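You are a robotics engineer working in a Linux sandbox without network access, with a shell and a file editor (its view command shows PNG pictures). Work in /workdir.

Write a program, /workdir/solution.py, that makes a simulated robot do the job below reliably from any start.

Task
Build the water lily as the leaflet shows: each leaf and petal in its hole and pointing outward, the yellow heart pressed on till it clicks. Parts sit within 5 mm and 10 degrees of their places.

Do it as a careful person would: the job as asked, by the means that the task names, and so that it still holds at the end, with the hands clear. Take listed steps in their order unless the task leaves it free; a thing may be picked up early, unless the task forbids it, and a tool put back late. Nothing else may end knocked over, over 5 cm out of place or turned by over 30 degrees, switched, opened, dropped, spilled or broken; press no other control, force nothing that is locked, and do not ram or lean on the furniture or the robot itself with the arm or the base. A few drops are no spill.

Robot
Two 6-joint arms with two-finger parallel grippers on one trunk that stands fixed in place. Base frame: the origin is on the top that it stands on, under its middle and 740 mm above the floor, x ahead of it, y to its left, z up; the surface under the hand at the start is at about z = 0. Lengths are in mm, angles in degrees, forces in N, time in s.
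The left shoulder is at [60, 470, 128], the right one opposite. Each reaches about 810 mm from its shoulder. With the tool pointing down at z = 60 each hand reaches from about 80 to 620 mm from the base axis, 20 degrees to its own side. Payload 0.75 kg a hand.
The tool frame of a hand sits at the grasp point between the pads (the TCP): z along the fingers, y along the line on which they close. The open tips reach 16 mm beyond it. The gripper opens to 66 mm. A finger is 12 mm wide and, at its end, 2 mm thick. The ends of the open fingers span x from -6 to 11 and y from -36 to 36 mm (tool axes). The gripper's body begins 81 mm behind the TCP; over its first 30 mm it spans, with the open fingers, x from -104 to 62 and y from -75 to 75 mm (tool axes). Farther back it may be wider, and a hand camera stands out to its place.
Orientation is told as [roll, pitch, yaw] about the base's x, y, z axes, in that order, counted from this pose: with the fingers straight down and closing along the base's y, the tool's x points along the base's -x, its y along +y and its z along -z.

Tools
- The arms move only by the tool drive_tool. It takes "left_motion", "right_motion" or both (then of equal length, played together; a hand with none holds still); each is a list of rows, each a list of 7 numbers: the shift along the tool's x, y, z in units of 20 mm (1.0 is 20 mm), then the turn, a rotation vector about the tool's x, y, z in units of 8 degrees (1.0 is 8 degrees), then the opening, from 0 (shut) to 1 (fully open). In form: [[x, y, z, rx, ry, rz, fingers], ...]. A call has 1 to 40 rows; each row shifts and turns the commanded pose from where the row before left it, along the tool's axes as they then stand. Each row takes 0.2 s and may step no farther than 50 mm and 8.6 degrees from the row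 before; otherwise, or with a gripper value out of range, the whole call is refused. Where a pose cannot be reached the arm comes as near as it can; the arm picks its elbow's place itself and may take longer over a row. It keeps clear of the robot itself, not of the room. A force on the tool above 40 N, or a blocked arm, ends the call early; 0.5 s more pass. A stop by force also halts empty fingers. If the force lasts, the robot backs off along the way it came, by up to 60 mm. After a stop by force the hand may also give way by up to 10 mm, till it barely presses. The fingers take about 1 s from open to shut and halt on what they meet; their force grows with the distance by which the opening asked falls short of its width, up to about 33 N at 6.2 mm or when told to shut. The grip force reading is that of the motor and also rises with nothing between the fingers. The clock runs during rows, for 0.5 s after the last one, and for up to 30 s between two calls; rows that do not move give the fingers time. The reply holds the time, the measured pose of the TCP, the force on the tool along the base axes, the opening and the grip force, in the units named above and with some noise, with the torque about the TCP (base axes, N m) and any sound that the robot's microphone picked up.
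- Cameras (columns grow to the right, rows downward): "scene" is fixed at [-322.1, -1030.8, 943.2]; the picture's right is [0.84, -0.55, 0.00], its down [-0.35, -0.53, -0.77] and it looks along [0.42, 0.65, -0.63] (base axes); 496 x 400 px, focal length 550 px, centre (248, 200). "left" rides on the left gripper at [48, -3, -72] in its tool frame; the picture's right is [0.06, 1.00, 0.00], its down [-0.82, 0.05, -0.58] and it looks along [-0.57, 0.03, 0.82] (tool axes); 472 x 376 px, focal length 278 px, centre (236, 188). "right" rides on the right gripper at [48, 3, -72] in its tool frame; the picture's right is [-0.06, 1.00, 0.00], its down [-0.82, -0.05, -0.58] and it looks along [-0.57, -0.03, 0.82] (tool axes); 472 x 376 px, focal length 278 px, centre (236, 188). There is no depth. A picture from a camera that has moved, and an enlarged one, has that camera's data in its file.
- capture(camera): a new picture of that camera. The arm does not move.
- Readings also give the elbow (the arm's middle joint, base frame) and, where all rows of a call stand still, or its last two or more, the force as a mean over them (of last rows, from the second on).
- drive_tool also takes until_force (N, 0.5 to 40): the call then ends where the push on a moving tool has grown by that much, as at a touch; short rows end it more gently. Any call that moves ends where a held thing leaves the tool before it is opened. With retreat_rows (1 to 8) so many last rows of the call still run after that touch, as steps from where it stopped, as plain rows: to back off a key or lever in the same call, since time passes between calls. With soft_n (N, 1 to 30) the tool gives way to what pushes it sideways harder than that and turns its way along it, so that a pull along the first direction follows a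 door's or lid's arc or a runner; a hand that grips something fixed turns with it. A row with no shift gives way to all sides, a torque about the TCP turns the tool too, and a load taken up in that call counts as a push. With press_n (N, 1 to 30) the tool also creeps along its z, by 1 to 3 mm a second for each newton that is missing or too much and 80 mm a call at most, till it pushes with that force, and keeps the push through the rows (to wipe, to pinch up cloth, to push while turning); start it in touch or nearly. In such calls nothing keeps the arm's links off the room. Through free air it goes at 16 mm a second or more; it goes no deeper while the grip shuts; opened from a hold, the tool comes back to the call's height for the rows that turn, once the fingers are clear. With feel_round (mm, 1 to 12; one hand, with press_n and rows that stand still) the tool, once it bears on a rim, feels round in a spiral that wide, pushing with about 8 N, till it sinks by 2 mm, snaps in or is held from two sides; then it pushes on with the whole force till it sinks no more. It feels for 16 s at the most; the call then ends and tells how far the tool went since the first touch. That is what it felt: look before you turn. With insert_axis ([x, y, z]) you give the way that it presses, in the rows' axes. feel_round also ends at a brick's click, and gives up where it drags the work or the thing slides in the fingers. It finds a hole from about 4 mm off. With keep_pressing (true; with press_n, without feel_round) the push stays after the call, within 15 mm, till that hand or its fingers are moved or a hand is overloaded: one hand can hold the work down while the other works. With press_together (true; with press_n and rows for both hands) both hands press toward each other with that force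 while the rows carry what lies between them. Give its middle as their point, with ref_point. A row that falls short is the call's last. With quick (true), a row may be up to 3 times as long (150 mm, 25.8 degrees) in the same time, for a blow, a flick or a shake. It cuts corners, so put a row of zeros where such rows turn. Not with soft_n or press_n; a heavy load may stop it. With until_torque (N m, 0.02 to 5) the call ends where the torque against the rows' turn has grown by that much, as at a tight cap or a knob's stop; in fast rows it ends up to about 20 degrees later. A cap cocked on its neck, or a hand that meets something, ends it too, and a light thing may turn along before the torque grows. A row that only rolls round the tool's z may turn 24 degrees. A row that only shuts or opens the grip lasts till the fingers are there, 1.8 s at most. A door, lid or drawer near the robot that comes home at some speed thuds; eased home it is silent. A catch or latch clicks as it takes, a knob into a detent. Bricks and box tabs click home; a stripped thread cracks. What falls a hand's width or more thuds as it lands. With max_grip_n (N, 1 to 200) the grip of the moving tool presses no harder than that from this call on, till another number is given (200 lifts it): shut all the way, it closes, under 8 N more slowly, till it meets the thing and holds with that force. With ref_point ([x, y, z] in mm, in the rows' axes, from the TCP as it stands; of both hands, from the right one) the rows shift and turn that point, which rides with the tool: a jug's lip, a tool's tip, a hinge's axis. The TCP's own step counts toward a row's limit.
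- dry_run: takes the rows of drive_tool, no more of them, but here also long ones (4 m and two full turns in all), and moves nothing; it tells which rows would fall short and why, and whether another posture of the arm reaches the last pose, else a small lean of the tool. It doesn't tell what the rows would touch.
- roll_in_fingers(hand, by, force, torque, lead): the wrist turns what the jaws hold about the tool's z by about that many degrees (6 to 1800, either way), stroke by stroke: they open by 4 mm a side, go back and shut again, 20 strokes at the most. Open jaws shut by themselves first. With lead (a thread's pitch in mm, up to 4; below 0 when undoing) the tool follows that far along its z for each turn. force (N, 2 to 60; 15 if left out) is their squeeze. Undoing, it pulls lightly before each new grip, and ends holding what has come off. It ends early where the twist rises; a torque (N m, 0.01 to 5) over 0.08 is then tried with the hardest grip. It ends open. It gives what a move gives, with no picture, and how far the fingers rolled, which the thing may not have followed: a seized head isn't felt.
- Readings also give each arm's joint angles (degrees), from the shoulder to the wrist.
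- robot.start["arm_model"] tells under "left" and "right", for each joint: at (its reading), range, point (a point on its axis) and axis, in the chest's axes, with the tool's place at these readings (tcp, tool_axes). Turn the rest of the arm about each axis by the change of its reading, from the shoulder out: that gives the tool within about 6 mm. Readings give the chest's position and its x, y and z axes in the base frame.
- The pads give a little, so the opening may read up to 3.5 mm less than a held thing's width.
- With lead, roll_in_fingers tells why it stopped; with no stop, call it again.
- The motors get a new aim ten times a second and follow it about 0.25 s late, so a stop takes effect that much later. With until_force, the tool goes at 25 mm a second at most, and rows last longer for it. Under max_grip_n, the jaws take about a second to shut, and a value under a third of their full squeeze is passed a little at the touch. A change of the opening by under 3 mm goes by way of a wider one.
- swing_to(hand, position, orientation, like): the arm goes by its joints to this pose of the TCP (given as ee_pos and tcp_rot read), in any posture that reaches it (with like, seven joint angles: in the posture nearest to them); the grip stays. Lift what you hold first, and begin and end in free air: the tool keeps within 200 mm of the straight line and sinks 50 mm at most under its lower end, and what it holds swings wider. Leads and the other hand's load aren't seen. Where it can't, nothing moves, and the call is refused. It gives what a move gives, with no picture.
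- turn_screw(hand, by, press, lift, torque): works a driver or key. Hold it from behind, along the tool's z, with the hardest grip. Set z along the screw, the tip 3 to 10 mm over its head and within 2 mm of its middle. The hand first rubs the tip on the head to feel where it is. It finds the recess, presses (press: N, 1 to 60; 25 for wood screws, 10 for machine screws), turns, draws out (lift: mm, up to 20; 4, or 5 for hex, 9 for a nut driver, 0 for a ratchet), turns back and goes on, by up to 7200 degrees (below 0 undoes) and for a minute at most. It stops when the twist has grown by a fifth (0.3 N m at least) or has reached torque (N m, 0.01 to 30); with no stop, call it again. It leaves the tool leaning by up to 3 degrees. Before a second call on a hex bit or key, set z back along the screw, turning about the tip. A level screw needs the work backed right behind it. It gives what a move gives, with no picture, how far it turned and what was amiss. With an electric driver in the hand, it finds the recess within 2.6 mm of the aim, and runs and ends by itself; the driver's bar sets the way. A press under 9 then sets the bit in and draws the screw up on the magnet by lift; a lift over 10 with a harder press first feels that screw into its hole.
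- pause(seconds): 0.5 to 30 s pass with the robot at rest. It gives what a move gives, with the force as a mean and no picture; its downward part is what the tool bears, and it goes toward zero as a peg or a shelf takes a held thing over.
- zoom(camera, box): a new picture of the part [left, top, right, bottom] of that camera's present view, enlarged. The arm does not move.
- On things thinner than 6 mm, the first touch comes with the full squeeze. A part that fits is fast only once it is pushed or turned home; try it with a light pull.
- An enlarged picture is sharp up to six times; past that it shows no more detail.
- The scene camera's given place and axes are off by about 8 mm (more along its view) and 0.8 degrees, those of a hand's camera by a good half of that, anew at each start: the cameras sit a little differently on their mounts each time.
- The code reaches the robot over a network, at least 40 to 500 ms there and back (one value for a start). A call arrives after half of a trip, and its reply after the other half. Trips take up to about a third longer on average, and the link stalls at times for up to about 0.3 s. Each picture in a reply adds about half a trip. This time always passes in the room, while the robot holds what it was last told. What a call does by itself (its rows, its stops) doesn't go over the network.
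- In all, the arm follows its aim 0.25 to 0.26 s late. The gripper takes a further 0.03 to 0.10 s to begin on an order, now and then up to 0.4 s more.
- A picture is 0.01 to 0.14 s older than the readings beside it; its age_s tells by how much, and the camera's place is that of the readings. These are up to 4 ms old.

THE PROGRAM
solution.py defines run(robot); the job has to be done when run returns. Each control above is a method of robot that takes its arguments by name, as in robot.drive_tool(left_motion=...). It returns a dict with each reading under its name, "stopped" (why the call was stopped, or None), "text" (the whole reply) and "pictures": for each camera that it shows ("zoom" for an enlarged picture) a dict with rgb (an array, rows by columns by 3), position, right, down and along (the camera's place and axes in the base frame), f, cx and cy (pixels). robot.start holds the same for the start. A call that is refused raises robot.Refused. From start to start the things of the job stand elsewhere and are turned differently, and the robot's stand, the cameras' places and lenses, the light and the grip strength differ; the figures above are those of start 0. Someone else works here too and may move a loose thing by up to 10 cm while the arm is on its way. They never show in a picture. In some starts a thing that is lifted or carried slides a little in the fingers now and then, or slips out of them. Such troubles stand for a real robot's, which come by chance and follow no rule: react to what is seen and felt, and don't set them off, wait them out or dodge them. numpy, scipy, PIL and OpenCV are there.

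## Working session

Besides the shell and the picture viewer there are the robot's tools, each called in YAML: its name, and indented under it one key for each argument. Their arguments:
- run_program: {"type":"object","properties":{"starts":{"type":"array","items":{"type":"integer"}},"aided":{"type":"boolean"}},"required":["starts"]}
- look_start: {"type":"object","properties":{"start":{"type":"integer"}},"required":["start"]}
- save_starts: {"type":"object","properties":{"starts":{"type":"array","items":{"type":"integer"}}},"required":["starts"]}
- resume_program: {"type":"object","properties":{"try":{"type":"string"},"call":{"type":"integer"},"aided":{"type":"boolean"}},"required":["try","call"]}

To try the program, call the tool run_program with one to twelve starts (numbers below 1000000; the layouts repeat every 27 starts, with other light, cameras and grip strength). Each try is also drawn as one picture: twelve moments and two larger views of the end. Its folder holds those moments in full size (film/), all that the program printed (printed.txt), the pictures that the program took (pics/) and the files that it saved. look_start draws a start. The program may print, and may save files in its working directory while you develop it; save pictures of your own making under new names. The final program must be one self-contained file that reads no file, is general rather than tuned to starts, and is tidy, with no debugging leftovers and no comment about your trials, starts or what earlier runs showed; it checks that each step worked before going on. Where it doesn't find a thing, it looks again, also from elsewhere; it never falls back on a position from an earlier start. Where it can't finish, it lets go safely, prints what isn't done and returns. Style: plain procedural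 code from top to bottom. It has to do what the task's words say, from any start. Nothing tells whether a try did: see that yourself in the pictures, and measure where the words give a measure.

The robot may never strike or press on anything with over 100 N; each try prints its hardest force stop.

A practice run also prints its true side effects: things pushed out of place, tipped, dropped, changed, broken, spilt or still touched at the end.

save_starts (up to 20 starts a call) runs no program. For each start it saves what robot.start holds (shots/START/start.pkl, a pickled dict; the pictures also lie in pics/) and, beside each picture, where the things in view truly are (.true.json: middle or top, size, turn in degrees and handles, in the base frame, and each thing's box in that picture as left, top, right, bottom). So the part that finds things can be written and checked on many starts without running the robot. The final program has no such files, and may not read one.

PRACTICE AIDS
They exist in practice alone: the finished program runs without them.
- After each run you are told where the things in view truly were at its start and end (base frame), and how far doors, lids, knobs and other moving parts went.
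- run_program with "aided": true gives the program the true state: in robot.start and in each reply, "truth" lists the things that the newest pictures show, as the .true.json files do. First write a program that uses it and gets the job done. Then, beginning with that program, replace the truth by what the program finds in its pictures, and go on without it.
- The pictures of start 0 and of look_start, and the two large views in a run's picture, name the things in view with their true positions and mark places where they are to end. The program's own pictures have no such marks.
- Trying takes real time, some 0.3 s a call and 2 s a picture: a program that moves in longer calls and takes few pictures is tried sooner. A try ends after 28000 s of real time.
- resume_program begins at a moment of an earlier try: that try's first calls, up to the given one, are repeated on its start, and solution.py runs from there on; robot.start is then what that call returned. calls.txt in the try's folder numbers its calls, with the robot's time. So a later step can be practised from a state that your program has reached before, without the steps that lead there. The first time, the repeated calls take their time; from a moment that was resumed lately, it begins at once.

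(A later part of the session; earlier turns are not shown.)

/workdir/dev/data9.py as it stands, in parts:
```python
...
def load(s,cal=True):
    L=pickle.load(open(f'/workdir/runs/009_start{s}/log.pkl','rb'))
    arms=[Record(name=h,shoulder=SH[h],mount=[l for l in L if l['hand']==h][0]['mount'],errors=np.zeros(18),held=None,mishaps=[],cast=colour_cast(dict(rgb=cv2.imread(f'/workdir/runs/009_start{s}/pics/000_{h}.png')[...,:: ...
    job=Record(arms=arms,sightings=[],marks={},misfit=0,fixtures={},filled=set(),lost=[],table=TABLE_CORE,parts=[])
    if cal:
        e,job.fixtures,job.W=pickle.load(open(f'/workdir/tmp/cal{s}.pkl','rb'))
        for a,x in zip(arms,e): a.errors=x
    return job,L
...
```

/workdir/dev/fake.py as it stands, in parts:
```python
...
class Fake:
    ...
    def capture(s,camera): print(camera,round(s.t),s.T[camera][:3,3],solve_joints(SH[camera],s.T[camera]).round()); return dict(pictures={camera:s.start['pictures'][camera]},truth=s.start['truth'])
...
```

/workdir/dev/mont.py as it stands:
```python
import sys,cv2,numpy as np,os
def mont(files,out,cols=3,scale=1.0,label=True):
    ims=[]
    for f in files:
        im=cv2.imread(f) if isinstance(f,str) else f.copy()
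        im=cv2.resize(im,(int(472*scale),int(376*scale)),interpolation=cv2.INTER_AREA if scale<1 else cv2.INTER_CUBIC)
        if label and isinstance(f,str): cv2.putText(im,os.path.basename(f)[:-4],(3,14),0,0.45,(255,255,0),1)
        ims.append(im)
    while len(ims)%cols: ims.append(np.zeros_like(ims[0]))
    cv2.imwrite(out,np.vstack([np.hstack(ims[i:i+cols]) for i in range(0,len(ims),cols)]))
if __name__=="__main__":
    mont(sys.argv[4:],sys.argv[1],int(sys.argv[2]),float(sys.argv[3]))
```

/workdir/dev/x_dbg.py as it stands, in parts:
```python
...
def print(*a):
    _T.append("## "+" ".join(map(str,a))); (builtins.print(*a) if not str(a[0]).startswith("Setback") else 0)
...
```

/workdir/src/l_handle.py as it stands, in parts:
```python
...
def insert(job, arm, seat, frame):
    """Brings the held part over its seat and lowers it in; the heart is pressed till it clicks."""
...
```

run_program:
  starts: [3013,3014,3015,3016,3017,3018,3019,3020,3021,3022,3023,3024]

```text
start 3013: the program ran to its end; ended at 2038 s after 811 calls; force stops 0; side effects: none; picture: runs/021_start3013/film.png
truly, at the start (base frame, mm): lily pad middle [188.0, 104.0, 23.0], turned -79.0 degrees; lily leaf middle [271.0, -83.0, 13.0], turned -171.0 degrees; lily leaf middle [384.0, -124.0, 13.0], turned -23.0 degrees; lily leaf middle [-3.0, -136.0, 5.0], turned 107.0 degrees; large petal middle [410.0, 338.0, 8.0], turned -112.0 degrees; large petal middle [396.0, 265.0, 3.0], turned -79.0 degrees; large petal middle [124.0, 240.0, 3.0], turned -158.0 degrees; large petal middle [405.0, 469.0, 8.0], turned -66.0 degrees; large petal middle [368.0, 590.0, 3.0], turned -78.0 degrees; small petal middle [346.0, -239.0, 17.0], turned 142.0 degrees; small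 petal middle [374.0, 29.0, 4.0], turned 35.0 degrees; small petal middle [217.0, -168.0, 21.0], turned 119.0 degrees; small petal middle [277.0, -265.0, 16.0], turned -75.0 degrees; small petal middle [365.0, -321.0, 4.0], turned -85.0 degrees; lily heart middle [316.0, 508.0, 26.0], turned -96.0 degrees; leaf board middle [295.0, -145.0, 12.0], turned -90.0 degrees
truly, at the end (base frame, mm): lily pad middle [188.0, 106.0, 23.0], turned -79.0 degrees; lily leaf middle [272.0, 66.0, 20.0], turned -115.0 degrees; lily leaf middle [97.0, 89.0, 20.0], turned 101.0 degrees; lily leaf middle [252.0, 174.0, 20.0], turned -43.0 degrees; large petal middle [120.0, 139.0, 28.0], turned 65.0 degrees; large petal middle [262.0, 120.0, 28.0], turned -79.0 degrees; large petal middle [136.0, 52.0, 28.0], turned 137.0 degrees; large petal middle [224.0, 40.0, 28.0], turned -151.0 degrees; large petal middle [198.0, 181.0, 28.0], turned -7.0 degrees; small petal middle [147.0, 99.0, 47.0], turned 101.0 degrees; small petal middle [183.0, 66.0, 48.0], turned 173.0 degrees; small petal middle [216.0, 136.0, 48.0], turned -43.0 degrees; small petal middle [225.0, 89.0, 48.0], turned -114.0 degrees; small petal middle [168.0, 142.0, 48.0], turned 29.0 degrees; lily heart middle [188.0, 106.0, 51.0], turned 111.0 degrees; petal board middle [295.0, 425.0, 12.0], turned -90.0 degrees
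Setback: the left arm fell short.
Setback: the left arm fell short.
Setback: there was no large petal to pick up.
The water lily is built.

start 3014: the program ran to its end; ended at 1800 s after 750 calls; force stops 1, the hardest at 43 N; side effects: none; picture: runs/021_start3014/film.png
truly, at the start (base frame, mm): lily pad middle [359.0, 210.0, 23.0], turned -90.0 degrees; lily leaf middle [192.0, 217.0, 5.0], turned 158.0 degrees; lily leaf middle [169.0, -70.0, 5.0], turned 5.0 degrees; lily leaf middle [339.0, -274.0, 5.0], turned -87.0 degrees; large petal middle [129.0, 595.0, 3.0], turned 118.0 degrees; large petal middle [553.0, 548.0, 3.0], turned -39.0 degrees; large petal middle [344.0, 563.0, 11.0], turned -56.0 degrees; large petal middle [200.0, 403.0, 3.0], turned -10.0 degrees; small petal middle [495.0, -115.0, 4.0], turned -135.0 degrees; small petal middle [468.0, 39.0, 4.0], turned 56.0 degrees; small petal middle [269.0, -273.0, 4.0], turned -113.0 degrees; small petal middle [178.0, -210.0, 4.0], turned 135.0 degrees; small petal middle [302.0, -84.0, 12.0], turned -10.0 degrees; lily heart middle [476.0, 233.0, 18.0], turned 45.0 degrees; leaf board middle [345.0, -95.0, 12.0], turned -90.0 degrees; lily leaflet middle [615.0, 230.0, 133.0], turned -88.0 degrees
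truly, at the end (base frame, mm): lily pad middle [357.0, 212.0, 23.0], turned -91.0 degrees; lily leaf middle [264.0, 213.0, 20.0], turned 89.0 degrees; lily leaf middle [433.0, 266.0, 20.0], turned -55.0 degrees; lily leaf middle [431.0, 157.0, 20.0], turned -127.0 degrees; large petal middle [379.0, 140.0, 28.0], turned -163.0 degrees; large petal middle [296.0, 257.0, 28.0], turned 53.0 degrees; large petal middle [295.0, 169.0, 28.0], turned 125.0 degrees; large petal middle [381.0, 283.0, 28.0], turned -19.0 degrees; large petal middle [432.0, 211.0, 28.0], turned -91.0 degrees; small petal middle [389.0, 188.0, 48.0], turned -127.0 degrees; small petal middle [390.0, 236.0, 48.0], turned -55.0 degrees; small petal middle [344.0, 173.0, 48.0], turned 162.0 degrees; small petal middle [344.0, 251.0, 48.0], turned 17.0 degrees; small petal middle [316.0, 213.0, 48.0], turned 90.0 degrees; lily heart middle [357.0, 212.0, 51.0], turned -147.0 degrees; petal board middle [346.0, 475.0, 12.0], turned -90.0 degrees
Setback: the left arm stopped in row 3 (left hand): the force on the tool passed its limit at 43 N (the readings are from after the stop); the commanded pose is now the measured one.
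Setback: a large petal is not seen where it was.
The water lily is built.

start 3015: the program ran to its end; ended at 1535 s after 637 calls; force stops 0; side effects: none; picture: runs/021_start3015/film.png
truly, at the start (base frame, mm): lily pad middle [329.0, 229.0, 23.0], turned -90.0 degrees; lily leaf middle [187.0, 282.0, 5.0], turned 61.0 degrees; lily leaf middle [128.0, -38.0, 5.0], turned -78.0 degrees; lily leaf middle [449.0, -125.0, 10.0], turned -59.0 degrees; large petal middle [474.0, 564.0, 8.0], turned -107.0 degrees; large petal middle [301.0, 391.0, 11.0], turned 38.0 degrees; large petal middle [184.0, 382.0, 3.0], turned -163.0 degrees; small petal middle [172.0, 210.0, 4.0], turned 14.0 degrees; small petal middle [172.0, 93.0, 4.0], turned 32.0 degrees; small petal middle [179.0, -229.0, 4.0], turned 93.0 degrees; small petal middle [380.0, -251.0, 4.0], turned 11.0 degrees; small petal middle [328.0, -253.0, 4.0], turned -84.0 degrees; lily heart middle [346.0, 507.0, 26.0], turned -87.0 degrees; leaf board middle [350.0, -95.0, 12.0], turned -88.0 degrees; lily leaflet middle [616.0, 138.0, 133.0], turned -93.0 degrees; petal board middle [345.0, 475.0, 12.0], turned -90.0 degrees
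truly, at the end (base frame, mm): lily pad middle [328.0, 230.0, 23.0], turned -90.0 degrees; lily leaf middle [404.0, 175.0, 20.0], turned -126.0 degrees; lily leaf middle [235.0, 230.0, 20.0], turned 90.0 degrees; lily leaf middle [404.0, 285.0, 20.0], turned -54.0 degrees; large petal middle [404.0, 230.0, 28.0], turned -90.0 degrees; large petal middle [351.0, 159.0, 28.0], turned -162.0 degrees; large petal middle [267.0, 186.0, 28.0], turned 126.0 degrees; large petal middle [352.0, 302.0, 28.0], turned -18.0 degrees; large petal middle [268.0, 275.0, 28.0], turned 54.0 degrees; small petal middle [316.0, 191.0, 48.0], turned 162.0 degrees; small petal middle [316.0, 269.0, 48.0], turned 18.0 degrees; small petal middle [362.0, 206.0, 48.0], turned -126.0 degrees; small petal middle [362.0, 254.0, 48.0], turned -54.0 degrees; small petal middle [288.0, 231.0, 48.0], turned 90.0 degrees; lily heart middle [328.0, 230.0, 51.0], turned 47.0 degrees; petal board middle [345.0, 475.0, 12.0], turned -90.0 degrees
The water lily is built.

start 3016: the program ran to its end; ended at 1642 s after 663 calls; force stops 0; side effects: none; picture: runs/021_start3016/film.png
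truly, at the start (base frame, mm): lily pad middle [339.0, 81.0, 23.0], turned -169.0 degrees; lily leaf middle [321.0, -80.0, 8.0], turned 173.0 degrees; lily leaf middle [409.0, -159.0, 13.0], turned 15.0 degrees; lily leaf middle [168.0, -124.0, 5.0], turned 163.0 degrees; large petal middle [327.0, 327.0, 11.0], turned -154.0 degrees; large petal middle [235.0, 496.0, 16.0], turned 131.0 degrees; large petal middle [247.0, 242.0, 8.0], turned -163.0 degrees; large petal middle [398.0, 466.0, 11.0], turned -111.0 degrees; large petal middle [496.0, 293.0, 14.0], turned 133.0 degrees; small petal middle [202.0, -3.0, 4.0], turned 0.0 degrees; small petal middle [442.0, -255.0, 8.0], turned 92.0 degrees; small petal middle [183.0, 37.0, 4.0], turned 117.0 degrees; small petal middle [293.0, -333.0, 9.0], turned -177.0 degrees; small petal middle [337.0, -243.0, 12.0], turned -135.0 degrees; lily heart middle [168.0, 147.0, 18.0], turned -120.0 degrees; leaf board middle [345.0, -195.0, 12.0], turned -90.0 degrees
truly, at the end (base frame, mm): lily pad middle [336.0, 83.0, 23.0], turned -169.0 degrees; lily leaf middle [297.0, -2.0, 20.0], turned 155.0 degrees; lily leaf middle [404.0, 20.0, 20.0], turned -133.0 degrees; lily leaf middle [317.0, 174.0, 20.0], turned 11.0 degrees; large petal middle [270.0, 46.0, 28.0], turned 119.0 degrees; large petal middle [280.0, 134.0, 28.0], turned 47.0 degrees; large petal middle [350.0, 9.0, 28.0], turned -169.0 degrees; large petal middle [410.0, 74.0, 28.0], turned -97.0 degrees; large petal middle [367.0, 151.0, 28.0], turned -25.0 degrees; small petal middle [371.0, 103.0, 48.0], turned -61.0 degrees; small petal middle [327.0, 123.0, 48.0], turned 11.0 degrees; small petal middle [318.0, 46.0, 48.0], turned 156.0 degrees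; small petal middle [295.0, 88.0, 48.0], turned 83.0 degrees; small petal middle [366.0, 55.0, 48.0], turned -132.0 degrees; lily heart middle [336.0, 83.0, 51.0], turned 45.0 degrees; petal board middle [345.0, 375.0, 12.0], turned -90.0 degrees
The water lily is built.

start 3017: the program ran to its end; ended at 1552 s after 652 calls; force stops 0; side effects: none; picture: runs/021_start3017/film.png
truly, at the start (base frame, mm): lily pad middle [345.0, 145.0, 23.0], turned -179.0 degrees; lily leaf middle [99.0, -158.0, 5.0], turned 34.0 degrees; lily leaf middle [300.0, -213.0, 20.0], turned -127.0 degrees; lily leaf middle [440.0, -261.0, 5.0], turned -48.0 degrees; large petal middle [386.0, 529.0, 8.0], turned -31.0 degrees; large petal middle [102.0, 140.0, 3.0], turned 91.0 degrees; large petal middle [299.0, 455.0, 18.0], turned -90.0 degrees; large petal middle [164.0, 220.0, 3.0], turned -95.0 degrees; large petal middle [260.0, 493.0, 11.0], turned -105.0 degrees; small petal middle [181.0, -315.0, 5.0], turned -139.0 degrees; small petal middle [415.0, -32.0, 4.0], turned 154.0 degrees; small petal middle [148.0, 50.0, 4.0], turned 100.0 degrees; small petal middle [177.0, -66.0, 8.0], turned -113.0 degrees; small petal middle [259.0, -312.0, 8.0], turned -51.0 degrees; lily heart middle [330.0, -20.0, 18.0], turned -146.0 degrees; leaf board middle [295.0, -195.0, 12.0], turned -90.0 degrees
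truly, at the end (base frame, mm): lily pad middle [342.0, 145.0, 23.0], turned -179.0 degrees; lily leaf middle [340.0, 238.0, 20.0], turned 1.0 degrees; lily leaf middle [289.0, 69.0, 20.0], turned 145.0 degrees; lily leaf middle [398.0, 71.0, 20.0], turned -143.0 degrees; large petal middle [297.0, 205.0, 28.0], turned 37.0 degrees; large petal middle [344.0, 70.0, 28.0], turned -179.0 degrees; large petal middle [271.0, 120.0, 28.0], turned 109.0 degrees; large petal middle [414.0, 123.0, 28.0], turned -107.0 degrees; large petal middle [385.0, 207.0, 28.0], turned -35.0 degrees; small petal middle [367.0, 112.0, 48.0], turned -143.0 degrees; small petal middle [380.0, 159.0, 48.0], turned -70.0 degrees; small petal middle [303.0, 157.0, 48.0], turned 73.0 degrees; small petal middle [319.0, 111.0, 48.0], turned 145.0 degrees; small petal middle [341.0, 186.0, 48.0], turned 1.0 degrees; lily heart middle [342.0, 145.0, 51.0], turned 169.0 degrees; petal board middle [300.0, 410.0, 12.0], turned -85.0 degrees
Setback: the left arm stopped in row 18 (left hand): the held thing left the tool; the commanded pose is now the measured one.
The water lily is built.

start 3018: the program ran to its end; ended at 1634 s after 747 calls; force stops 0; side effects: none; picture: runs/021_start3018/film.png
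truly, at the start (base frame, mm): lily pad middle [352.0, 150.0, 23.0], turned 96.0 degrees; lily leaf middle [253.0, -288.0, 5.0], turned -34.0 degrees; lily leaf middle [122.0, -19.0, 5.0], turned -61.0 degrees; lily leaf middle [383.0, 21.0, 19.0], turned 88.0 degrees; large petal middle [426.0, 391.0, 14.0], turned 96.0 degrees; large petal middle [187.0, 385.0, 3.0], turned 177.0 degrees; large petal middle [388.0, 309.0, 3.0], turned 0.0 degrees; large petal middle [202.0, 485.0, 3.0], turned -122.0 degrees; small petal middle [214.0, 14.0, 9.0], turned 110.0 degrees; small petal middle [185.0, 139.0, 4.0], turned 17.0 degrees; small petal middle [293.0, -64.0, 12.0], turned 6.0 degrees; small petal middle [389.0, -250.0, 4.0], turned -109.0 degrees; small petal middle [273.0, 53.0, 12.0], turned -96.0 degrees; lily heart middle [256.0, 280.0, 18.0], turned -99.0 degrees; leaf board middle [336.0, -91.0, 12.0], turned -89.0 degrees; lily leaflet middle [625.0, 161.0, 133.0], turned -91.0 degrees
truly, at the end (base frame, mm): lily pad middle [356.0, 147.0, 23.0], turned 97.0 degrees; lily leaf middle [287.0, 84.0, 20.0], turned 133.0 degrees; lily leaf middle [274.0, 192.0, 20.0], turned 61.0 degrees; lily leaf middle [448.0, 158.0, 20.0], turned -83.0 degrees; large petal middle [341.0, 73.0, 28.0], turned 169.0 degrees; large petal middle [421.0, 110.0, 28.0], turned -119.0 degrees; large petal middle [411.0, 198.0, 28.0], turned -47.0 degrees; large petal middle [281.0, 138.0, 28.0], turned 97.0 degrees; large petal middle [324.0, 215.0, 28.0], turned 25.0 degrees; small petal middle [373.0, 109.0, 48.0], turned -155.0 degrees; small petal middle [320.0, 167.0, 48.0], turned 61.0 degrees; small petal middle [325.0, 119.0, 48.0], turned 133.0 degrees; small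 petal middle [363.0, 187.0, 48.0], turned -10.0 degrees; small petal middle [396.0, 151.0, 48.0], turned -83.0 degrees; lily heart middle [356.0, 147.0, 51.0], turned 23.0 degrees; petal board middle [378.0, 518.0, 12.0], turned -97.0 degrees
Setback: the left arm stopped in row 8 (left hand): the held thing left the tool; the commanded pose is now the measured one.
Setback: the left arm stopped in row 18 (left hand): the held thing left the tool; the commanded pose is now the measured one.
Setback: the right arm stopped in row 23 (right hand): the held thing left the tool; the commanded pose is now the measured one.
The water lily is built.

start 3019: the program ran to its end; ended at 1520 s after 678 calls; force stops 0; side effects: none; picture: runs/021_start3019/film.png
truly, at the start (base frame, mm): lily pad middle [383.0, 116.0, 23.0], turned -176.0 degrees; lily leaf middle [192.0, -322.0, 5.0], turned -23.0 degrees; lily leaf middle [248.0, 92.0, 5.0], turned 0.0 degrees; lily leaf middle [184.0, -77.0, 5.0], turned -25.0 degrees; large petal middle [145.0, 158.0, 3.0], turned 96.0 degrees; large petal middle [90.0, 323.0, 3.0], turned 73.0 degrees; large petal middle [183.0, -4.0, 3.0], turned -101.0 degrees; large petal middle [381.0, 393.0, 18.0], turned 43.0 degrees; large petal middle [241.0, 510.0, 3.0], turned 92.0 degrees; small petal middle [491.0, -104.0, 4.0], turned -163.0 degrees; small petal middle [470.0, -232.0, 6.0], turned 178.0 degrees; small petal middle [441.0, -321.0, 9.0], turned -161.0 degrees; small petal middle [326.0, -151.0, 12.0], turned -26.0 degrees; small petal middle [281.0, -70.0, 8.0], turned 101.0 degrees; lily heart middle [414.0, 509.0, 18.0], turned -14.0 degrees; leaf board middle [345.0, -195.0, 12.0], turned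 -90.0 degrees
truly, at the end (base frame, mm): lily pad middle [380.0, 120.0, 23.0], turned -176.0 degrees; lily leaf middle [440.0, 48.0, 20.0], turned -140.0 degrees; lily leaf middle [331.0, 41.0, 20.0], turned 148.0 degrees; lily leaf middle [374.0, 213.0, 20.0], turned 4.0 degrees; large petal middle [453.0, 101.0, 28.0], turned -104.0 degrees; large petal middle [420.0, 184.0, 28.0], turned -32.0 degrees; large petal middle [385.0, 45.0, 28.0], turned -176.0 degrees; large petal middle [311.0, 92.0, 28.0], turned 112.0 degrees; large petal middle [332.0, 178.0, 28.0], turned 40.0 degrees; small petal middle [419.0, 135.0, 48.0], turned -68.0 degrees; small petal middle [407.0, 88.0, 48.0], turned -140.0 degrees; small petal middle [341.0, 130.0, 48.0], turned 76.0 degrees; small petal middle [359.0, 85.0, 48.0], turned 148.0 degrees; small petal middle [377.0, 161.0, 48.0], turned 4.0 degrees; lily heart middle [380.0, 120.0, 51.0], turned 69.0 degrees; petal board middle [345.0, 375.0, 12.0], turned -90.0 degrees
Setback: a large petal is not seen where it was.
The water lily is built.

start 3020: the program ran to its end; ended at 1340 s after 612 calls; force stops 0; side effects: none; picture: runs/021_start3020/film.png
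truly, at the start (base frame, mm): lily pad middle [191.0, 113.0, 23.0], turned 167.0 degrees; lily leaf middle [409.0, -27.0, 5.0], turned 93.0 degrees; lily leaf middle [168.0, -109.0, 5.0], turned -70.0 degrees; lily leaf middle [371.0, 94.0, 5.0], turned 91.0 degrees; large petal middle [238.0, 520.0, 8.0], turned 12.0 degrees; large petal middle [439.0, 192.0, 3.0], turned -20.0 degrees; large petal middle [494.0, 329.0, 3.0], turned -91.0 degrees; large petal middle [399.0, 443.0, 11.0], turned -126.0 degrees; large petal middle [356.0, 364.0, 11.0], turned 91.0 degrees; small petal middle [272.0, -48.0, 4.0], turned -59.0 degrees; small petal middle [189.0, -300.0, 4.0], turned -159.0 degrees; small petal middle [328.0, -174.0, 12.0], turned 40.0 degrees; small petal middle [389.0, -346.0, 4.0], turned 125.0 degrees; small petal middle [392.0, -79.0, 9.0], turned -2.0 degrees; lily heart middle [80.0, 316.0, 18.0], turned 160.0 degrees; leaf board middle [345.0, -195.0, 12.0], turned -90.0 degrees
truly, at the end (base frame, mm): lily pad middle [191.0, 112.0, 23.0], turned 167.0 degrees; lily leaf middle [122.0, 50.0, 20.0], turned 131.0 degrees; lily leaf middle [229.0, 26.0, 20.0], turned -157.0 degrees; lily leaf middle [212.0, 202.0, 20.0], turned -13.0 degrees; large petal middle [248.0, 161.0, 28.0], turned -49.0 degrees; large petal middle [117.0, 104.0, 28.0], turned 95.0 degrees; large petal middle [256.0, 73.0, 28.0], turned -121.0 degrees; large petal middle [175.0, 38.0, 28.0], turned 167.0 degrees; large petal middle [162.0, 181.0, 28.0], turned 23.0 degrees; small petal middle [200.0, 152.0, 48.0], turned -13.0 degrees; small petal middle [161.0, 85.0, 48.0], turned 132.0 degrees; small petal middle [156.0, 132.0, 48.0], turned 60.0 degrees; small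 petal middle [233.0, 116.0, 47.0], turned -85.0 degrees; small petal middle [208.0, 74.0, 48.0], turned -157.0 degrees; lily heart middle [191.0, 112.0, 51.0], turned 76.0 degrees; petal board middle [345.0, 375.0, 12.0], turned -90.0 degrees
Setback: the left arm stopped in row 8 (left hand): the held thing left the tool; the commanded pose is now the measured one.
The water lily is built.

start 3021: the program ran to its end; ended at 1571 s after 633 calls; force stops 0; side effects: none; picture: runs/021_start3021/film.png
truly, at the start (base frame, mm): lily pad middle [377.0, 78.0, 23.0], turned -73.0 degrees; lily leaf middle [268.0, -288.0, 15.0], turned 30.0 degrees; lily leaf middle [201.0, -68.0, 5.0], turned -5.0 degrees; lily leaf middle [438.0, -84.0, 5.0], turned -15.0 degrees; large petal middle [224.0, 400.0, 14.0], turned 24.0 degrees; large petal middle [343.0, 281.0, 15.0], turned 21.0 degrees; large petal middle [482.0, 264.0, 3.0], turned -7.0 degrees; large petal middle [187.0, 108.0, 3.0], turned -87.0 degrees; large petal middle [158.0, 206.0, 3.0], turned 148.0 degrees; small petal middle [413.0, -390.0, 8.0], turned -8.0 degrees; small petal middle [227.0, -421.0, 4.0], turned -137.0 degrees; small petal middle [217.0, -329.0, 14.0], turned -58.0 degrees; small petal middle [145.0, -175.0, 4.0], turned 127.0 degrees; small petal middle [329.0, -95.0, 4.0], turned 80.0 degrees; lily heart middle [573.0, 301.0, 18.0], turned -90.0 degrees; leaf board middle [329.0, -268.0, 12.0], turned -88.0 degrees
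truly, at the end (base frame, mm): lily pad middle [373.0, 81.0, 23.0], turned -73.0 degrees; lily leaf middle [462.0, 50.0, 20.0], turned -109.0 degrees; lily leaf middle [284.0, 53.0, 20.0], turned 107.0 degrees; lily leaf middle [429.0, 155.0, 20.0], turned -37.0 degrees; large petal middle [445.0, 103.0, 28.0], turned -73.0 degrees; large petal middle [302.0, 105.0, 28.0], turned 71.0 degrees; large petal middle [374.0, 156.0, 28.0], turned -1.0 degrees; large petal middle [417.0, 19.0, 28.0], turned -145.0 degrees; large petal middle [328.0, 20.0, 28.0], turned 143.0 degrees; small petal middle [398.0, 114.0, 48.0], turned -37.0 degrees; small petal middle [412.0, 68.0, 48.0], turned -109.0 degrees; small petal middle [350.0, 114.0, 48.0], turned 35.0 degrees; small petal middle [373.0, 40.0, 48.0], turned 180.0 degrees; small petal middle [334.0, 68.0, 48.0], turned 108.0 degrees; lily heart middle [373.0, 81.0, 51.0], turned -26.0 degrees; petal board middle [330.0, 338.0, 12.0], turned -89.0 degrees
The water lily is built.

start 3022: the program ran to its end; ended at 1352 s after 632 calls; force stops 0; side effects: none; picture: runs/021_start3022/film.png
truly, at the start (base frame, mm): lily pad middle [388.0, 10.0, 23.0], turned -79.0 degrees; lily leaf middle [162.0, -228.0, 5.0], turned -133.0 degrees; lily leaf middle [502.0, -240.0, 5.0], turned -7.0 degrees; lily leaf middle [208.0, -220.0, 16.0], turned -81.0 degrees; large petal middle [141.0, 85.0, 3.0], turned 146.0 degrees; large petal middle [271.0, 396.0, 8.0], turned -58.0 degrees; large petal middle [21.0, 216.0, 3.0], turned 83.0 degrees; large petal middle [294.0, 194.0, 11.0], turned 0.0 degrees; large petal middle [467.0, 392.0, 8.0], turned -94.0 degrees; small petal middle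 [208.0, -122.0, 4.0], turned 88.0 degrees; small petal middle [198.0, -398.0, 4.0], turned 90.0 degrees; small petal middle [456.0, -133.0, 4.0], turned -91.0 degrees; small petal middle [454.0, -317.0, 9.0], turned -80.0 degrees; small petal middle [256.0, -507.0, 4.0], turned 152.0 degrees; lily heart middle [239.0, 86.0, 18.0], turned -75.0 degrees; leaf board middle [345.0, -295.0, 12.0], turned -90.0 degrees
truly, at the end (base frame, mm): lily pad middle [380.0, 15.0, 23.0], turned -81.0 degrees; lily leaf middle [446.0, 81.0, 20.0], turned -45.0 degrees; lily leaf middle [288.0, 0.0, 20.0], turned 99.0 degrees; lily leaf middle [463.0, -27.0, 20.0], turned -117.0 degrees; large petal middle [327.0, -38.0, 28.0], turned 135.0 degrees; large petal middle [454.0, 27.0, 28.0], turned -81.0 degrees; large petal middle [392.0, 89.0, 28.0], turned -9.0 degrees; large petal middle [313.0, 49.0, 28.0], turned 63.0 degrees; large petal middle [414.0, -52.0, 28.0], turned -153.0 degrees; small petal middle [409.0, 44.0, 48.0], turned -45.0 degrees; small petal middle [340.0, 8.0, 48.0], turned 100.0 degrees; small petal middle [417.0, -3.0, 48.0], turned -117.0 degrees; small petal middle [361.0, 51.0, 48.0], turned 27.0 degrees; small petal middle [374.0, -25.0, 48.0], turned 171.0 degrees; lily heart middle [380.0, 15.0, 51.0], turned -78.0 degrees; leaf board middle [345.0, -295.0, 12.0], turned -90.0 degrees
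Setback: the right arm stopped in row 8 (right hand): the held thing left the tool; the commanded pose is now the measured one.
The water lily is built.

start 3023: the program ran to its end; ended at 1553 s after 694 calls; force stops 0; side effects: none; picture: runs/021_start3023/film.png
truly, at the start (base frame, mm): lily pad middle [351.0, 87.0, 23.0], turned -83.0 degrees; lily leaf middle [300.0, -235.0, 13.0], turned 170.0 degrees; lily leaf middle [432.0, -169.0, 8.0], turned 89.0 degrees; large petal middle [249.0, 458.0, 17.0], turned -177.0 degrees; large petal middle [499.0, 220.0, 3.0], turned -88.0 degrees; large petal middle [134.0, 324.0, 3.0], turned 9.0 degrees; large petal middle [302.0, 347.0, 11.0], turned -149.0 degrees; large petal middle [144.0, 199.0, 3.0], turned 39.0 degrees; small petal middle [182.0, -249.0, 4.0], turned 128.0 degrees; small petal middle [209.0, -329.0, 4.0], turned 68.0 degrees; small petal middle [212.0, -181.0, 14.0], turned -10.0 degrees; small petal middle [174.0, -61.0, 4.0], turned 146.0 degrees; small petal middle [425.0, -35.0, 4.0], turned -59.0 degrees; lily heart middle [332.0, 595.0, 12.0], turned -27.0 degrees; leaf board middle [345.0, -195.0, 12.0], turned -90.0 degrees; lily leaflet middle [635.0, 105.0, 133.0], turned -91.0 degrees
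truly, at the end (base frame, mm): lily pad middle [349.0, 92.0, 23.0], turned -83.0 degrees; lily leaf middle [431.0, 48.0, 20.0], turned -119.0 degrees; lily leaf middle [257.0, 81.0, 20.0], turned 97.0 degrees; lily leaf middle [417.0, 156.0, 20.0], turned -47.0 degrees; large petal middle [424.0, 102.0, 28.0], turned -83.0 degrees; large petal middle [283.0, 129.0, 28.0], turned 61.0 degrees; large petal middle [363.0, 166.0, 28.0], turned -11.0 degrees; large petal middle [294.0, 41.0, 28.0], turned 133.0 degrees; large petal middle [381.0, 24.0, 28.0], turned -155.0 degrees; small petal middle [341.0, 52.0, 48.0], turned 170.0 degrees; small petal middle [309.0, 87.0, 48.0], turned 98.0 degrees; small petal middle [332.0, 130.0, 48.0], turned 25.0 degrees; small petal middle [379.0, 120.0, 48.0], turned -47.0 degrees; small petal middle [385.0, 73.0, 48.0], turned -119.0 degrees; lily heart middle [349.0, 92.0, 51.0], turned -117.0 degrees; petal board middle [345.0, 375.0, 12.0], turned -90.0 degrees
Setback: a large petal is not seen where it was.
The water lily is built.

start 3024: the program ran to its end; ended at 1508 s after 676 calls; force stops 0; side effects: none; picture: runs/021_start3024/film.png
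truly, at the start (base frame, mm): lily pad middle [367.0, -130.0, 23.0], turned -56.0 degrees; lily leaf middle [259.0, -464.0, 24.0], turned 11.0 degrees; lily leaf middle [220.0, -215.0, 5.0], turned -180.0 degrees; lily leaf middle [429.0, -357.0, 13.0], turned 37.0 degrees; large petal middle [424.0, 17.0, 18.0], turned 125.0 degrees; large petal middle [314.0, 169.0, 11.0], turned -31.0 degrees; large petal middle [298.0, 281.0, 11.0], turned -84.0 degrees; large petal middle [146.0, 200.0, 3.0], turned -63.0 degrees; large petal middle [339.0, 434.0, 3.0], turned -40.0 degrees; small petal middle [209.0, -54.0, 4.0], turned -24.0 degrees; small petal middle [346.0, -545.0, 4.0], turned 41.0 degrees; small petal middle [221.0, -351.0, 8.0], turned -53.0 degrees; small petal middle [485.0, -268.0, 4.0], turned -39.0 degrees; small petal middle [220.0, -570.0, 4.0], turned 88.0 degrees; lily heart middle [426.0, 282.0, 26.0], turned -146.0 degrees; petal board middle [350.0, 170.0, 12.0], turned -85.0 degrees
truly, at the end (base frame, mm): lily pad middle [368.0, -133.0, 23.0], turned -55.0 degrees; lily leaf middle [292.0, -187.0, 20.0], turned 125.0 degrees; lily leaf middle [461.0, -135.0, 20.0], turned -91.0 degrees; lily leaf middle [399.0, -45.0, 20.0], turned -19.0 degrees; large petal middle [293.0, -132.0, 28.0], turned 89.0 degrees; large petal middle [428.0, -179.0, 28.0], turned -127.0 degrees; large petal middle [430.0, -90.0, 28.0], turned -55.0 degrees; large petal middle [346.0, -61.0, 28.0], turned 17.0 degrees; large petal middle [343.0, -204.0, 28.0], turned 161.0 degrees; small petal middle [409.0, -134.0, 48.0], turned -91.0 degrees; small petal middle [336.0, -109.0, 48.0], turned 53.0 degrees; small petal middle [380.0, -172.0, 48.0], turned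 -163.0 degrees; small petal middle [382.0, -94.0, 48.0], turned -19.0 degrees; small petal middle [335.0, -157.0, 48.0], turned 125.0 degrees; lily heart middle [368.0, -133.0, 51.0], turned -41.0 degrees; leaf board middle [345.0, -395.0, 12.0], turned -90.0 degrees
Setback: the right arm stopped in row 9 (right hand): the held thing left the tool; the commanded pose is now the measured one.
The water lily is built.
```

View /tmp/c.png

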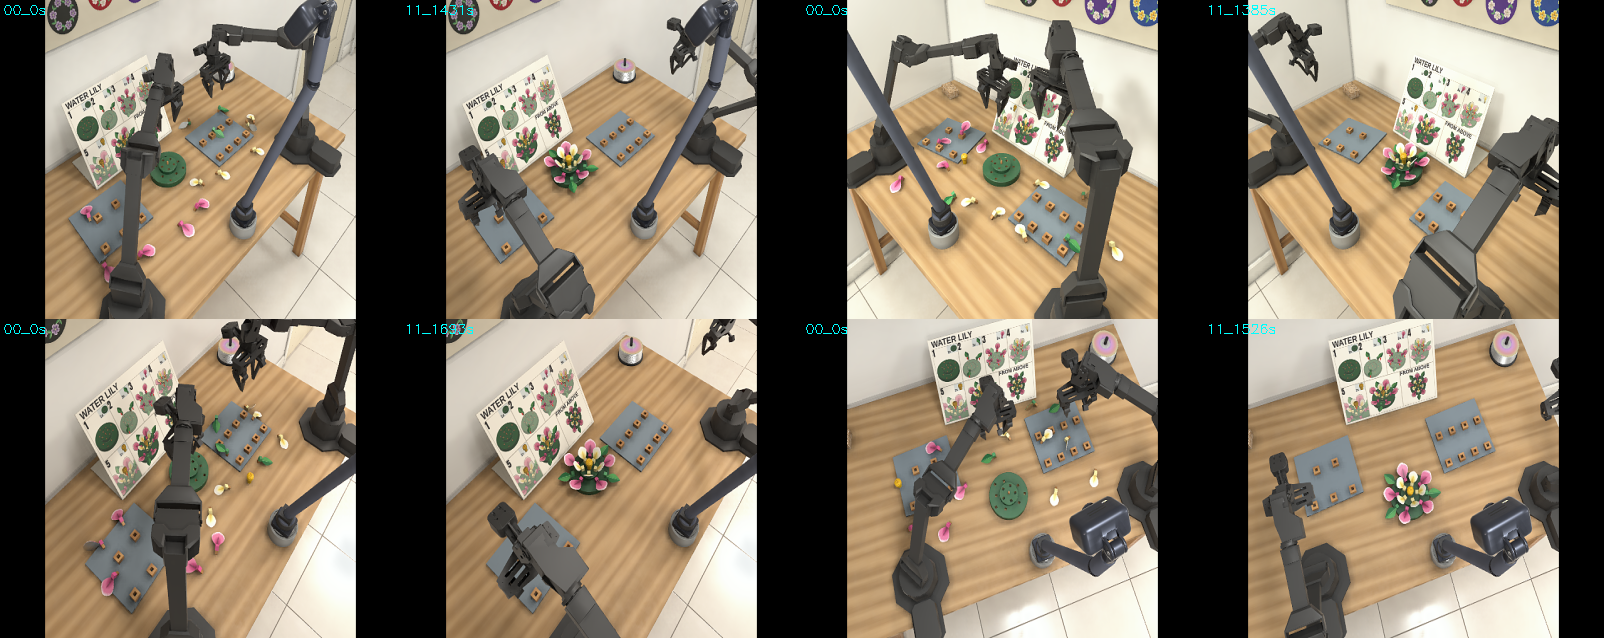

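```bash
cd /workdir; for s in 3014 3013; do grep -n swing_to runs/021_start$s/calls.txt | awk '{printf "%s@%s ", $1, $2}'; echo; done; grep -v -E "s (drive_tool|zoom|capture|swing_to)$" runs/021_start3014/calls.txt
```

```text
1:1@1.1 2:2@2.1 155:155@484.8 184:184@535.1 205:205@593.8 232:232@647.3 255:255@700.2 281:281@752.1 302:302@800.2 326:326@845.2 354:354@905.8 374:374@959.3 399:399@1014.1 419:419@1067.2 445:445@1126.8 460:460@1149.7 461:461@1150.6 463:463@1167.5 465:465@1168.8 466:466@1169.7 472:472@1194.4 492:492@1243.4 517:517@1294.6 543:543@1347.2 571:571@1413.9 594:594@1466.9 622:622@1523.3 643:643@1581.1 673:673@1642.3 695:695@1692.9 720:720@1744.6 
1:1@1.1 2:2@1.9 196:196@602.4 198:198@604.4 201:201@617.8 232:232@676.2 262:262@732.3 286:286@785.5 311:311@832.0 336:336@880.3 367:367@937.1 393:393@988.1 424:424@1075.7 543:543@1451.0 544:544@1451.8 547:547@1463.3 569:569@1515.4 595:595@1570.4 627:627@1629.7 656:656@1690.3 684:684@1752.2 705:705@1803.3 734:734@1874.1 757:757@1933.0 783:783@1982.2 
```

View /workdir/runs/021_start3014/film.png

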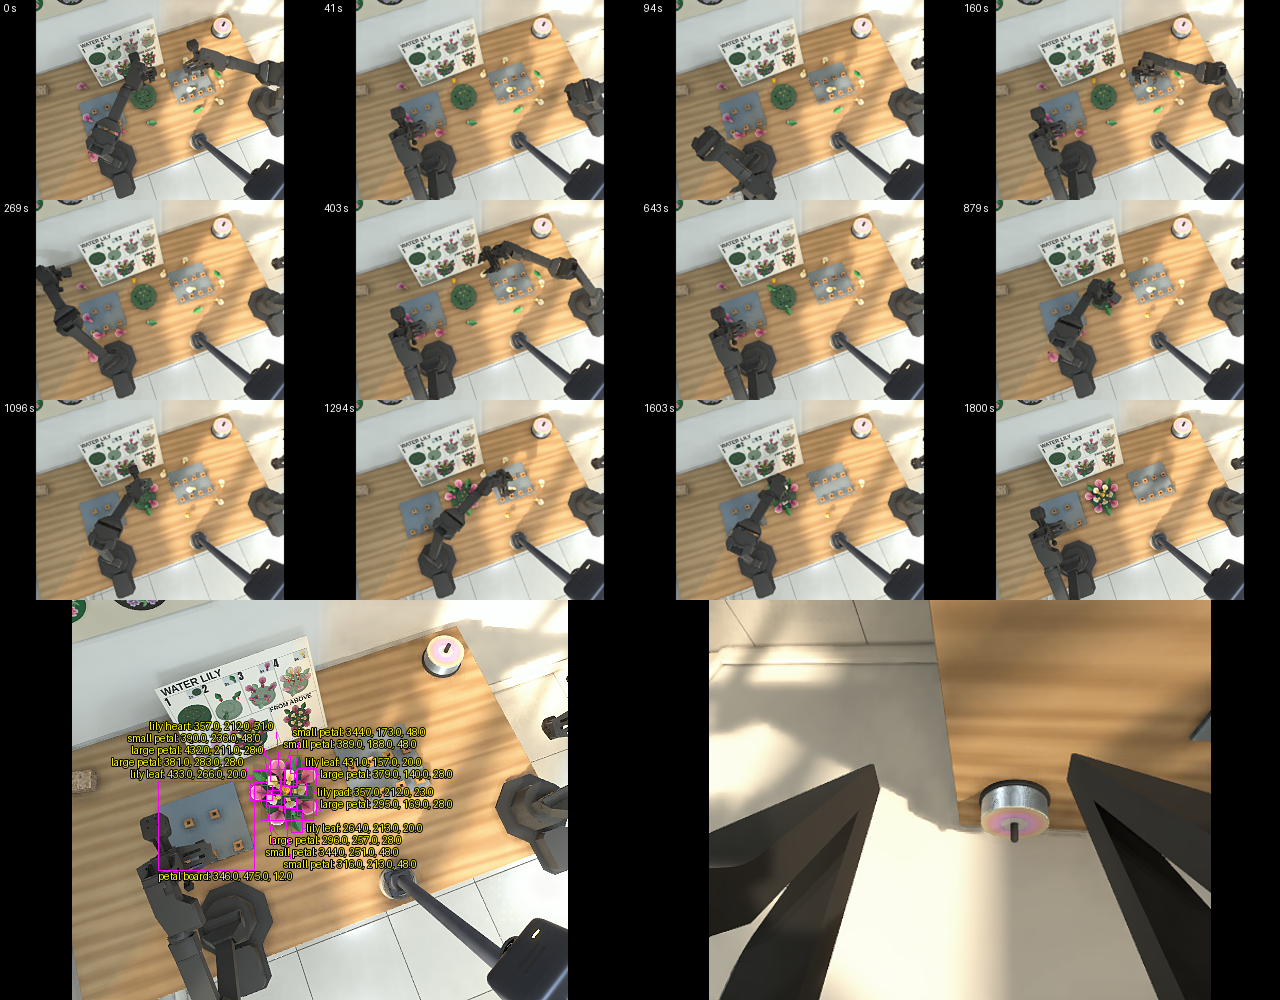

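```bash
cd /workdir; sed -n 443,468p runs/021_start3014/calls.txt; ls runs/021_start3014/pics | grep -E "^4[4-7].*png" | tr '\n' ' '; cat > solution.py <<'E'
import cv2
def run(robot):
    print(robot.start["text"])
    for cam in ("scene","left"):
        cv2.imwrite(f"blocked_{cam}.png", robot.capture(camera=cam)["pictures"][cam]["rgb"][...,::-1])
E
cp solution.py dev/x_peek.py
```

```text
443 1112.9 s capture
444 1125.9 s drive_tool
445 1126.8 s swing_to
446 1127.0 s zoom
447 1130.9 s drive_tool
448 1131.1 s zoom
449 1132.8 s drive_tool
450 1135.3 s drive_tool
451 1136.6 s drive_tool
452 1137.9 s drive_tool
453 1139.2 s drive_tool
454 1140.5 s drive_tool
455 1141.8 s drive_tool
456 1143.1 s drive_tool
457 1144.3 s drive_tool
458 1146.4 s drive_tool
459 1148.8 s drive_tool
460 1149.7 s swing_to
461 1150.6 s swing_to
462 1166.6 s drive_tool
463 1167.5 s swing_to
464 1167.7 s zoom
465 1168.8 s swing_to
466 1169.7 s swing_to
467 1172.9 s drive_tool
468 1173.1 s zoom
447_left.png 450_zoom.png 452_zoom.png 458_left.png 466_zoom.png 468_zoom.png 471_zoom.png 473_zoom.png 
```

resume_program:
  try: "021_start3014"
  call: 459

```text
start 3014: the program ran to its end; ended at 1149 s after 2 calls; force stops 1, the hardest at 43 N; side effects: none; picture: runs/022_start3014/film.png
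truly, at the start (base frame, mm): lily pad middle [359.0, 210.0, 23.0], turned -90.0 degrees; lily leaf middle [192.0, 217.0, 5.0], turned 158.0 degrees; lily leaf middle [169.0, -70.0, 5.0], turned 5.0 degrees; lily leaf middle [339.0, -274.0, 5.0], turned -87.0 degrees; large petal middle [129.0, 595.0, 3.0], turned 118.0 degrees; large petal middle [553.0, 548.0, 3.0], turned -39.0 degrees; large petal middle [344.0, 563.0, 11.0], turned -56.0 degrees; large petal middle [200.0, 403.0, 3.0], turned -10.0 degrees; small petal middle [495.0, -115.0, 4.0], turned -135.0 degrees; small petal middle [468.0, 39.0, 4.0], turned 56.0 degrees; small petal middle [269.0, -273.0, 4.0], turned -113.0 degrees; small petal middle [178.0, -210.0, 4.0], turned 135.0 degrees; small petal middle [302.0, -84.0, 12.0], turned -10.0 degrees; lily heart middle [476.0, 233.0, 18.0], turned 45.0 degrees; leaf board middle [345.0, -95.0, 12.0], turned -90.0 degrees; lily leaflet middle [615.0, 230.0, 133.0], turned -88.0 degrees
truly, at the end (base frame, mm): lily pad middle [356.0, 213.0, 23.0], turned -91.0 degrees; lily leaf middle [263.0, 213.0, 20.0], turned 89.0 degrees; lily leaf middle [432.0, 266.0, 20.0], turned -55.0 degrees; lily leaf middle [431.0, 157.0, 20.0], turned -127.0 degrees; large petal middle [379.0, 141.0, 28.0], turned -163.0 degrees; large petal middle [227.0, 527.0, 9.0], turned 0.0 degrees; large petal middle [295.0, 169.0, 28.0], turned 126.0 degrees; large petal middle [380.0, 284.0, 28.0], turned -19.0 degrees; large petal middle [431.0, 212.0, 28.0], turned -91.0 degrees; small petal middle [495.0, -115.0, 4.0], turned -135.0 degrees; small petal middle [468.0, 39.0, 4.0], turned 56.0 degrees; small petal middle [269.0, -273.0, 4.0], turned -113.0 degrees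; small petal middle [178.0, -210.0, 4.0], turned 135.0 degrees; small petal middle [302.0, -84.0, 12.0], turned -10.0 degrees; lily heart middle [159.0, 4.0, 18.0], turned 125.0 degrees; petal board middle [345.0, 475.0, 12.0], turned -90.0 degrees
time_s: 1148.8
left_ee_pos: [241.9, 513.7, 94.0]
left_tcp_rot: [-6.3, 1.9, -34.7]
left_wrist_force: [0.8, 0.2, 0.6]
left_mean force: [1.58, -0.13, -0.18]
left_wrist_torque: [0.02, -0.01, 0.01]
left_opening: 22.0
left_gripper_force: 0.0
left_joint angles: [-16.2, -22.4, 0.0, 139.3, 2.7, 69.3, -51.9]
left_elbow: [5.1, 451.2, 429.1]
right_ee_pos: [226.9, -469.6, 258.5]
right_tcp_rot: [0.0, -20.4, -0.1]
right_wrist_force: [-0.6, 0.1, 0.3]
right_mean force: [0.5, 0.02, -0.12]
right_wrist_torque: [0.0, -0.03, 0.0]
right_opening: 65.9
right_gripper_force: 0.0
right_joint angles: [0.3, -50.1, 0.0, 124.7, -0.1, 85.0, 0.3]
right_elbow: [-132.4, -470.3, 367.8]
left joints allow a turn about the tool's z of: [120.0, -220.0]
chest position: [0.3, 0.0, 128.0]
chest axes: [[1.0, 0.0, 0.0], [0.0, 1.0, 0.0], [0.0, 0.0, 1.0]]
stops so far: 1, the hardest at 43 N
```

```bash
cd /workdir; cp dev/clean_019.py solution.py; d=$(ls -d runs/02* | tail -1); p=runs/021_start3014/pics; python dev/mont.py /tmp/b.png 3 1.0 $p/450_zoom.png $p/452_zoom.png $p/458_left.png $d/blocked_scene.png $d/blocked_left.png $p/466_zoom.png
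```

```text
(no output)
```

View /tmp/b.png

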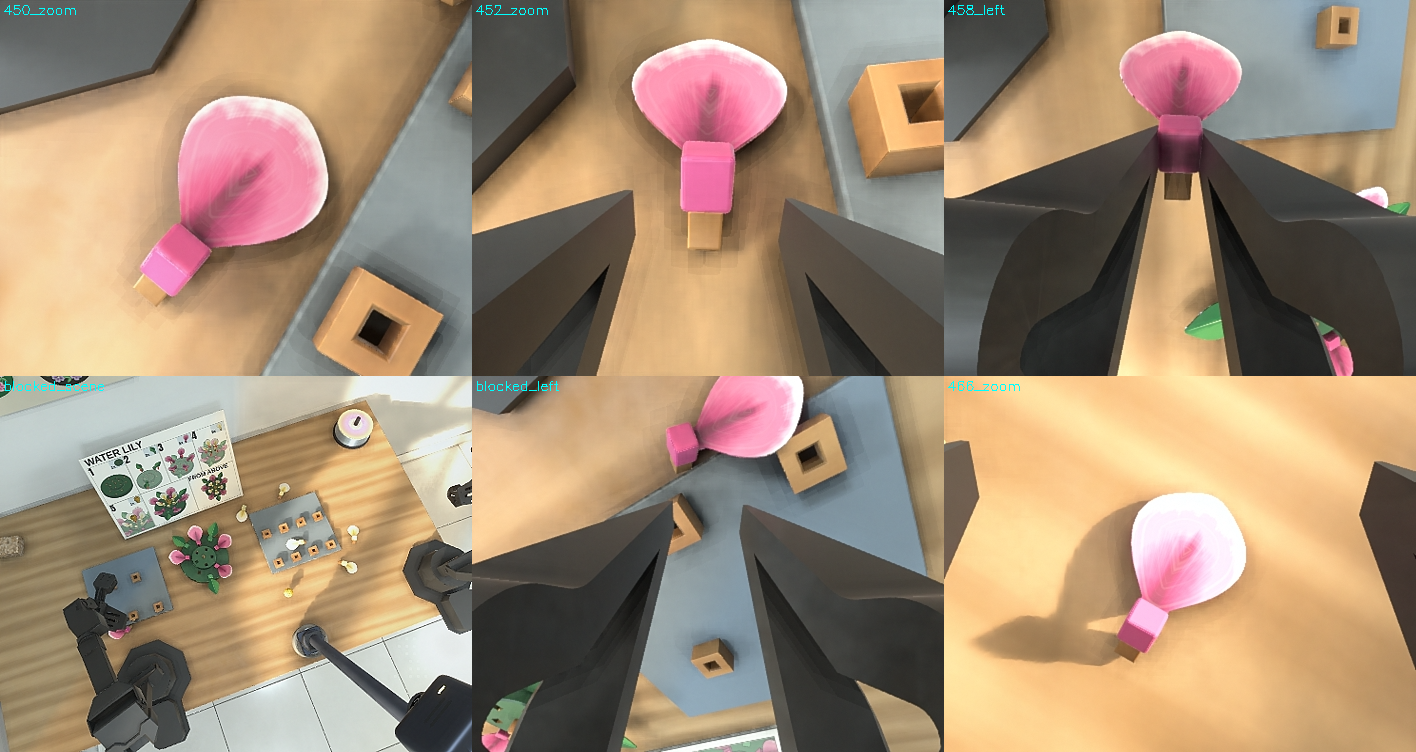

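```bash
cd /workdir; python - <<'E'
import glob,json,numpy as np,sys
sys.path.insert(0,'dev'); from mont import mont
L=[]
for f in sorted(glob.glob('runs/021_start3014/pics/*.json')):
    j=json.load(open(f)); p=np.array(j['position']); a=np.array(j['along'])
    q=p-a*p[2]/a[2]
    n=int(f.split('/')[-1][:3])
    if n>300 and np.linalg.norm(q[:2]-[230,525])<70: print(f,p,q.round()); L.append(f[:-4]+'png')
mont(L[-8:],'/tmp/b.png',4,0.85)
E
cp dev/x_peek.py solution.py
```

```text
runs/021_start3014/pics/498_zoom.json [232.5 530.8 196.5] [225. 531.   0.]
runs/021_start3014/pics/500_zoom.json [213.5 544.5 136.7] [247. 478.   0.]
runs/021_start3014/pics/521_zoom.json [234.3 523.1 221.3] [226. 524.   0.]
runs/021_start3014/pics/523_zoom.json [224.9 410.8 180.6] [222. 544.   0.]
runs/021_start3014/pics/526_zoom.json [226.5 536.8 193.8] [224. 536.   0.]
runs/021_start3014/pics/528_zoom.json [170.9 565.3 114.8] [280. 476.   0.]
```

resume_program:
  try: "021_start3014"
  call: 457

```text
start 3014: the program ran to its end; ended at 1145 s after 2 calls; force stops 1, the hardest at 43 N; side effects: lily outer1 is still touched; picture: runs/023_start3014/film.png
truly, at the start (base frame, mm): lily pad middle [359.0, 210.0, 23.0], turned -90.0 degrees; lily leaf middle [192.0, 217.0, 5.0], turned 158.0 degrees; lily leaf middle [169.0, -70.0, 5.0], turned 5.0 degrees; lily leaf middle [339.0, -274.0, 5.0], turned -87.0 degrees; large petal middle [129.0, 595.0, 3.0], turned 118.0 degrees; large petal middle [553.0, 548.0, 3.0], turned -39.0 degrees; large petal middle [344.0, 563.0, 11.0], turned -56.0 degrees; large petal middle [200.0, 403.0, 3.0], turned -10.0 degrees; small petal middle [495.0, -115.0, 4.0], turned -135.0 degrees; small petal middle [468.0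, 39.0, 4.0], turned 56.0 degrees; small petal middle [269.0, -273.0, 4.0], turned -113.0 degrees; small petal middle [178.0, -210.0, 4.0], turned 135.0 degrees; small petal middle [302.0, -84.0, 12.0], turned -10.0 degrees; lily heart middle [476.0, 233.0, 18.0], turned 45.0 degrees; leaf board middle [345.0, -95.0, 12.0], turned -90.0 degrees; lily leaflet middle [615.0, 230.0, 133.0], turned -88.0 degrees
truly, at the end (base frame, mm): lily pad middle [356.0, 213.0, 23.0], turned -91.0 degrees; lily leaf middle [263.0, 213.0, 20.0], turned 89.0 degrees; lily leaf middle [432.0, 266.0, 20.0], turned -55.0 degrees; lily leaf middle [431.0, 157.0, 20.0], turned -127.0 degrees; large petal middle [379.0, 141.0, 28.0], turned -163.0 degrees; large petal middle [228.0, 526.0, 9.0], turned -1.0 degrees; large petal middle [295.0, 169.0, 28.0], turned 126.0 degrees; large petal middle [380.0, 284.0, 28.0], turned -19.0 degrees; large petal middle [431.0, 212.0, 28.0], turned -91.0 degrees; small petal middle [495.0, -115.0, 4.0], turned -135.0 degrees; small petal middle [468.0, 39.0, 4.0], turned 56.0 degrees; small petal middle [269.0, -273.0, 4.0], turned -113.0 degrees; small petal middle [178.0, -210.0, 4.0], turned 135.0 degrees; small petal middle [302.0, -84.0, 12.0], turned -10.0 degrees; lily heart middle [159.0, 4.0, 18.0], turned 125.0 degrees; petal board middle [345.0, 475.0, 12.0], turned -90.0 degrees
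time_s: 1144.3
left_ee_pos: [224.8, 504.7, 39.2]
left_tcp_rot: [-17.3, 9.9, -36.0]
left_wrist_force: [-0.9, -1.1, 9.3]
left_wrist_torque: [0.08, -0.07, -0.01]
left_opening: 22.6
left_gripper_force: 0.1
left_joint angles: [-15.7, -8.0, 0.0, 141.4, 3.5, 66.3, -52.1]
left_elbow: [77.9, 475.8, 432.6]
right_ee_pos: [226.9, -469.6, 258.5]
right_tcp_rot: [0.0, -20.4, -0.1]
right_wrist_force: [0.1, 0.2, 0.0]
right_wrist_torque: [-0.02, 0.01, 0.01]
right_opening: 65.9
right_gripper_force: 0.2
right_joint angles: [0.3, -50.1, 0.0, 124.7, -0.1, 85.0, 0.3]
right_elbow: [-131.9, -472.0, 365.9]
left joints allow a turn about the tool's z of: [120.0, -220.0]
chest position: [0.3, 0.0, 128.0]
chest axes: [[1.0, 0.0, 0.0001], [0.0, 1.0, 0.0002], [-0.0001, -0.0002, 1.0]]
stops so far: 1, the hardest at 43 N
stopped in row 3 (left hand): the force on the tool passed its limit at 43 N (the readings are from after the stop); the commanded pose is now the measured one
```

```bash
cd /workdir; cp dev/clean_019.py solution.py; d=$(ls -d runs/02* | tail -1); python dev/mont.py /tmp/d.png 1 1.6 $d/blocked_left.png
```

```text
(no output)
```

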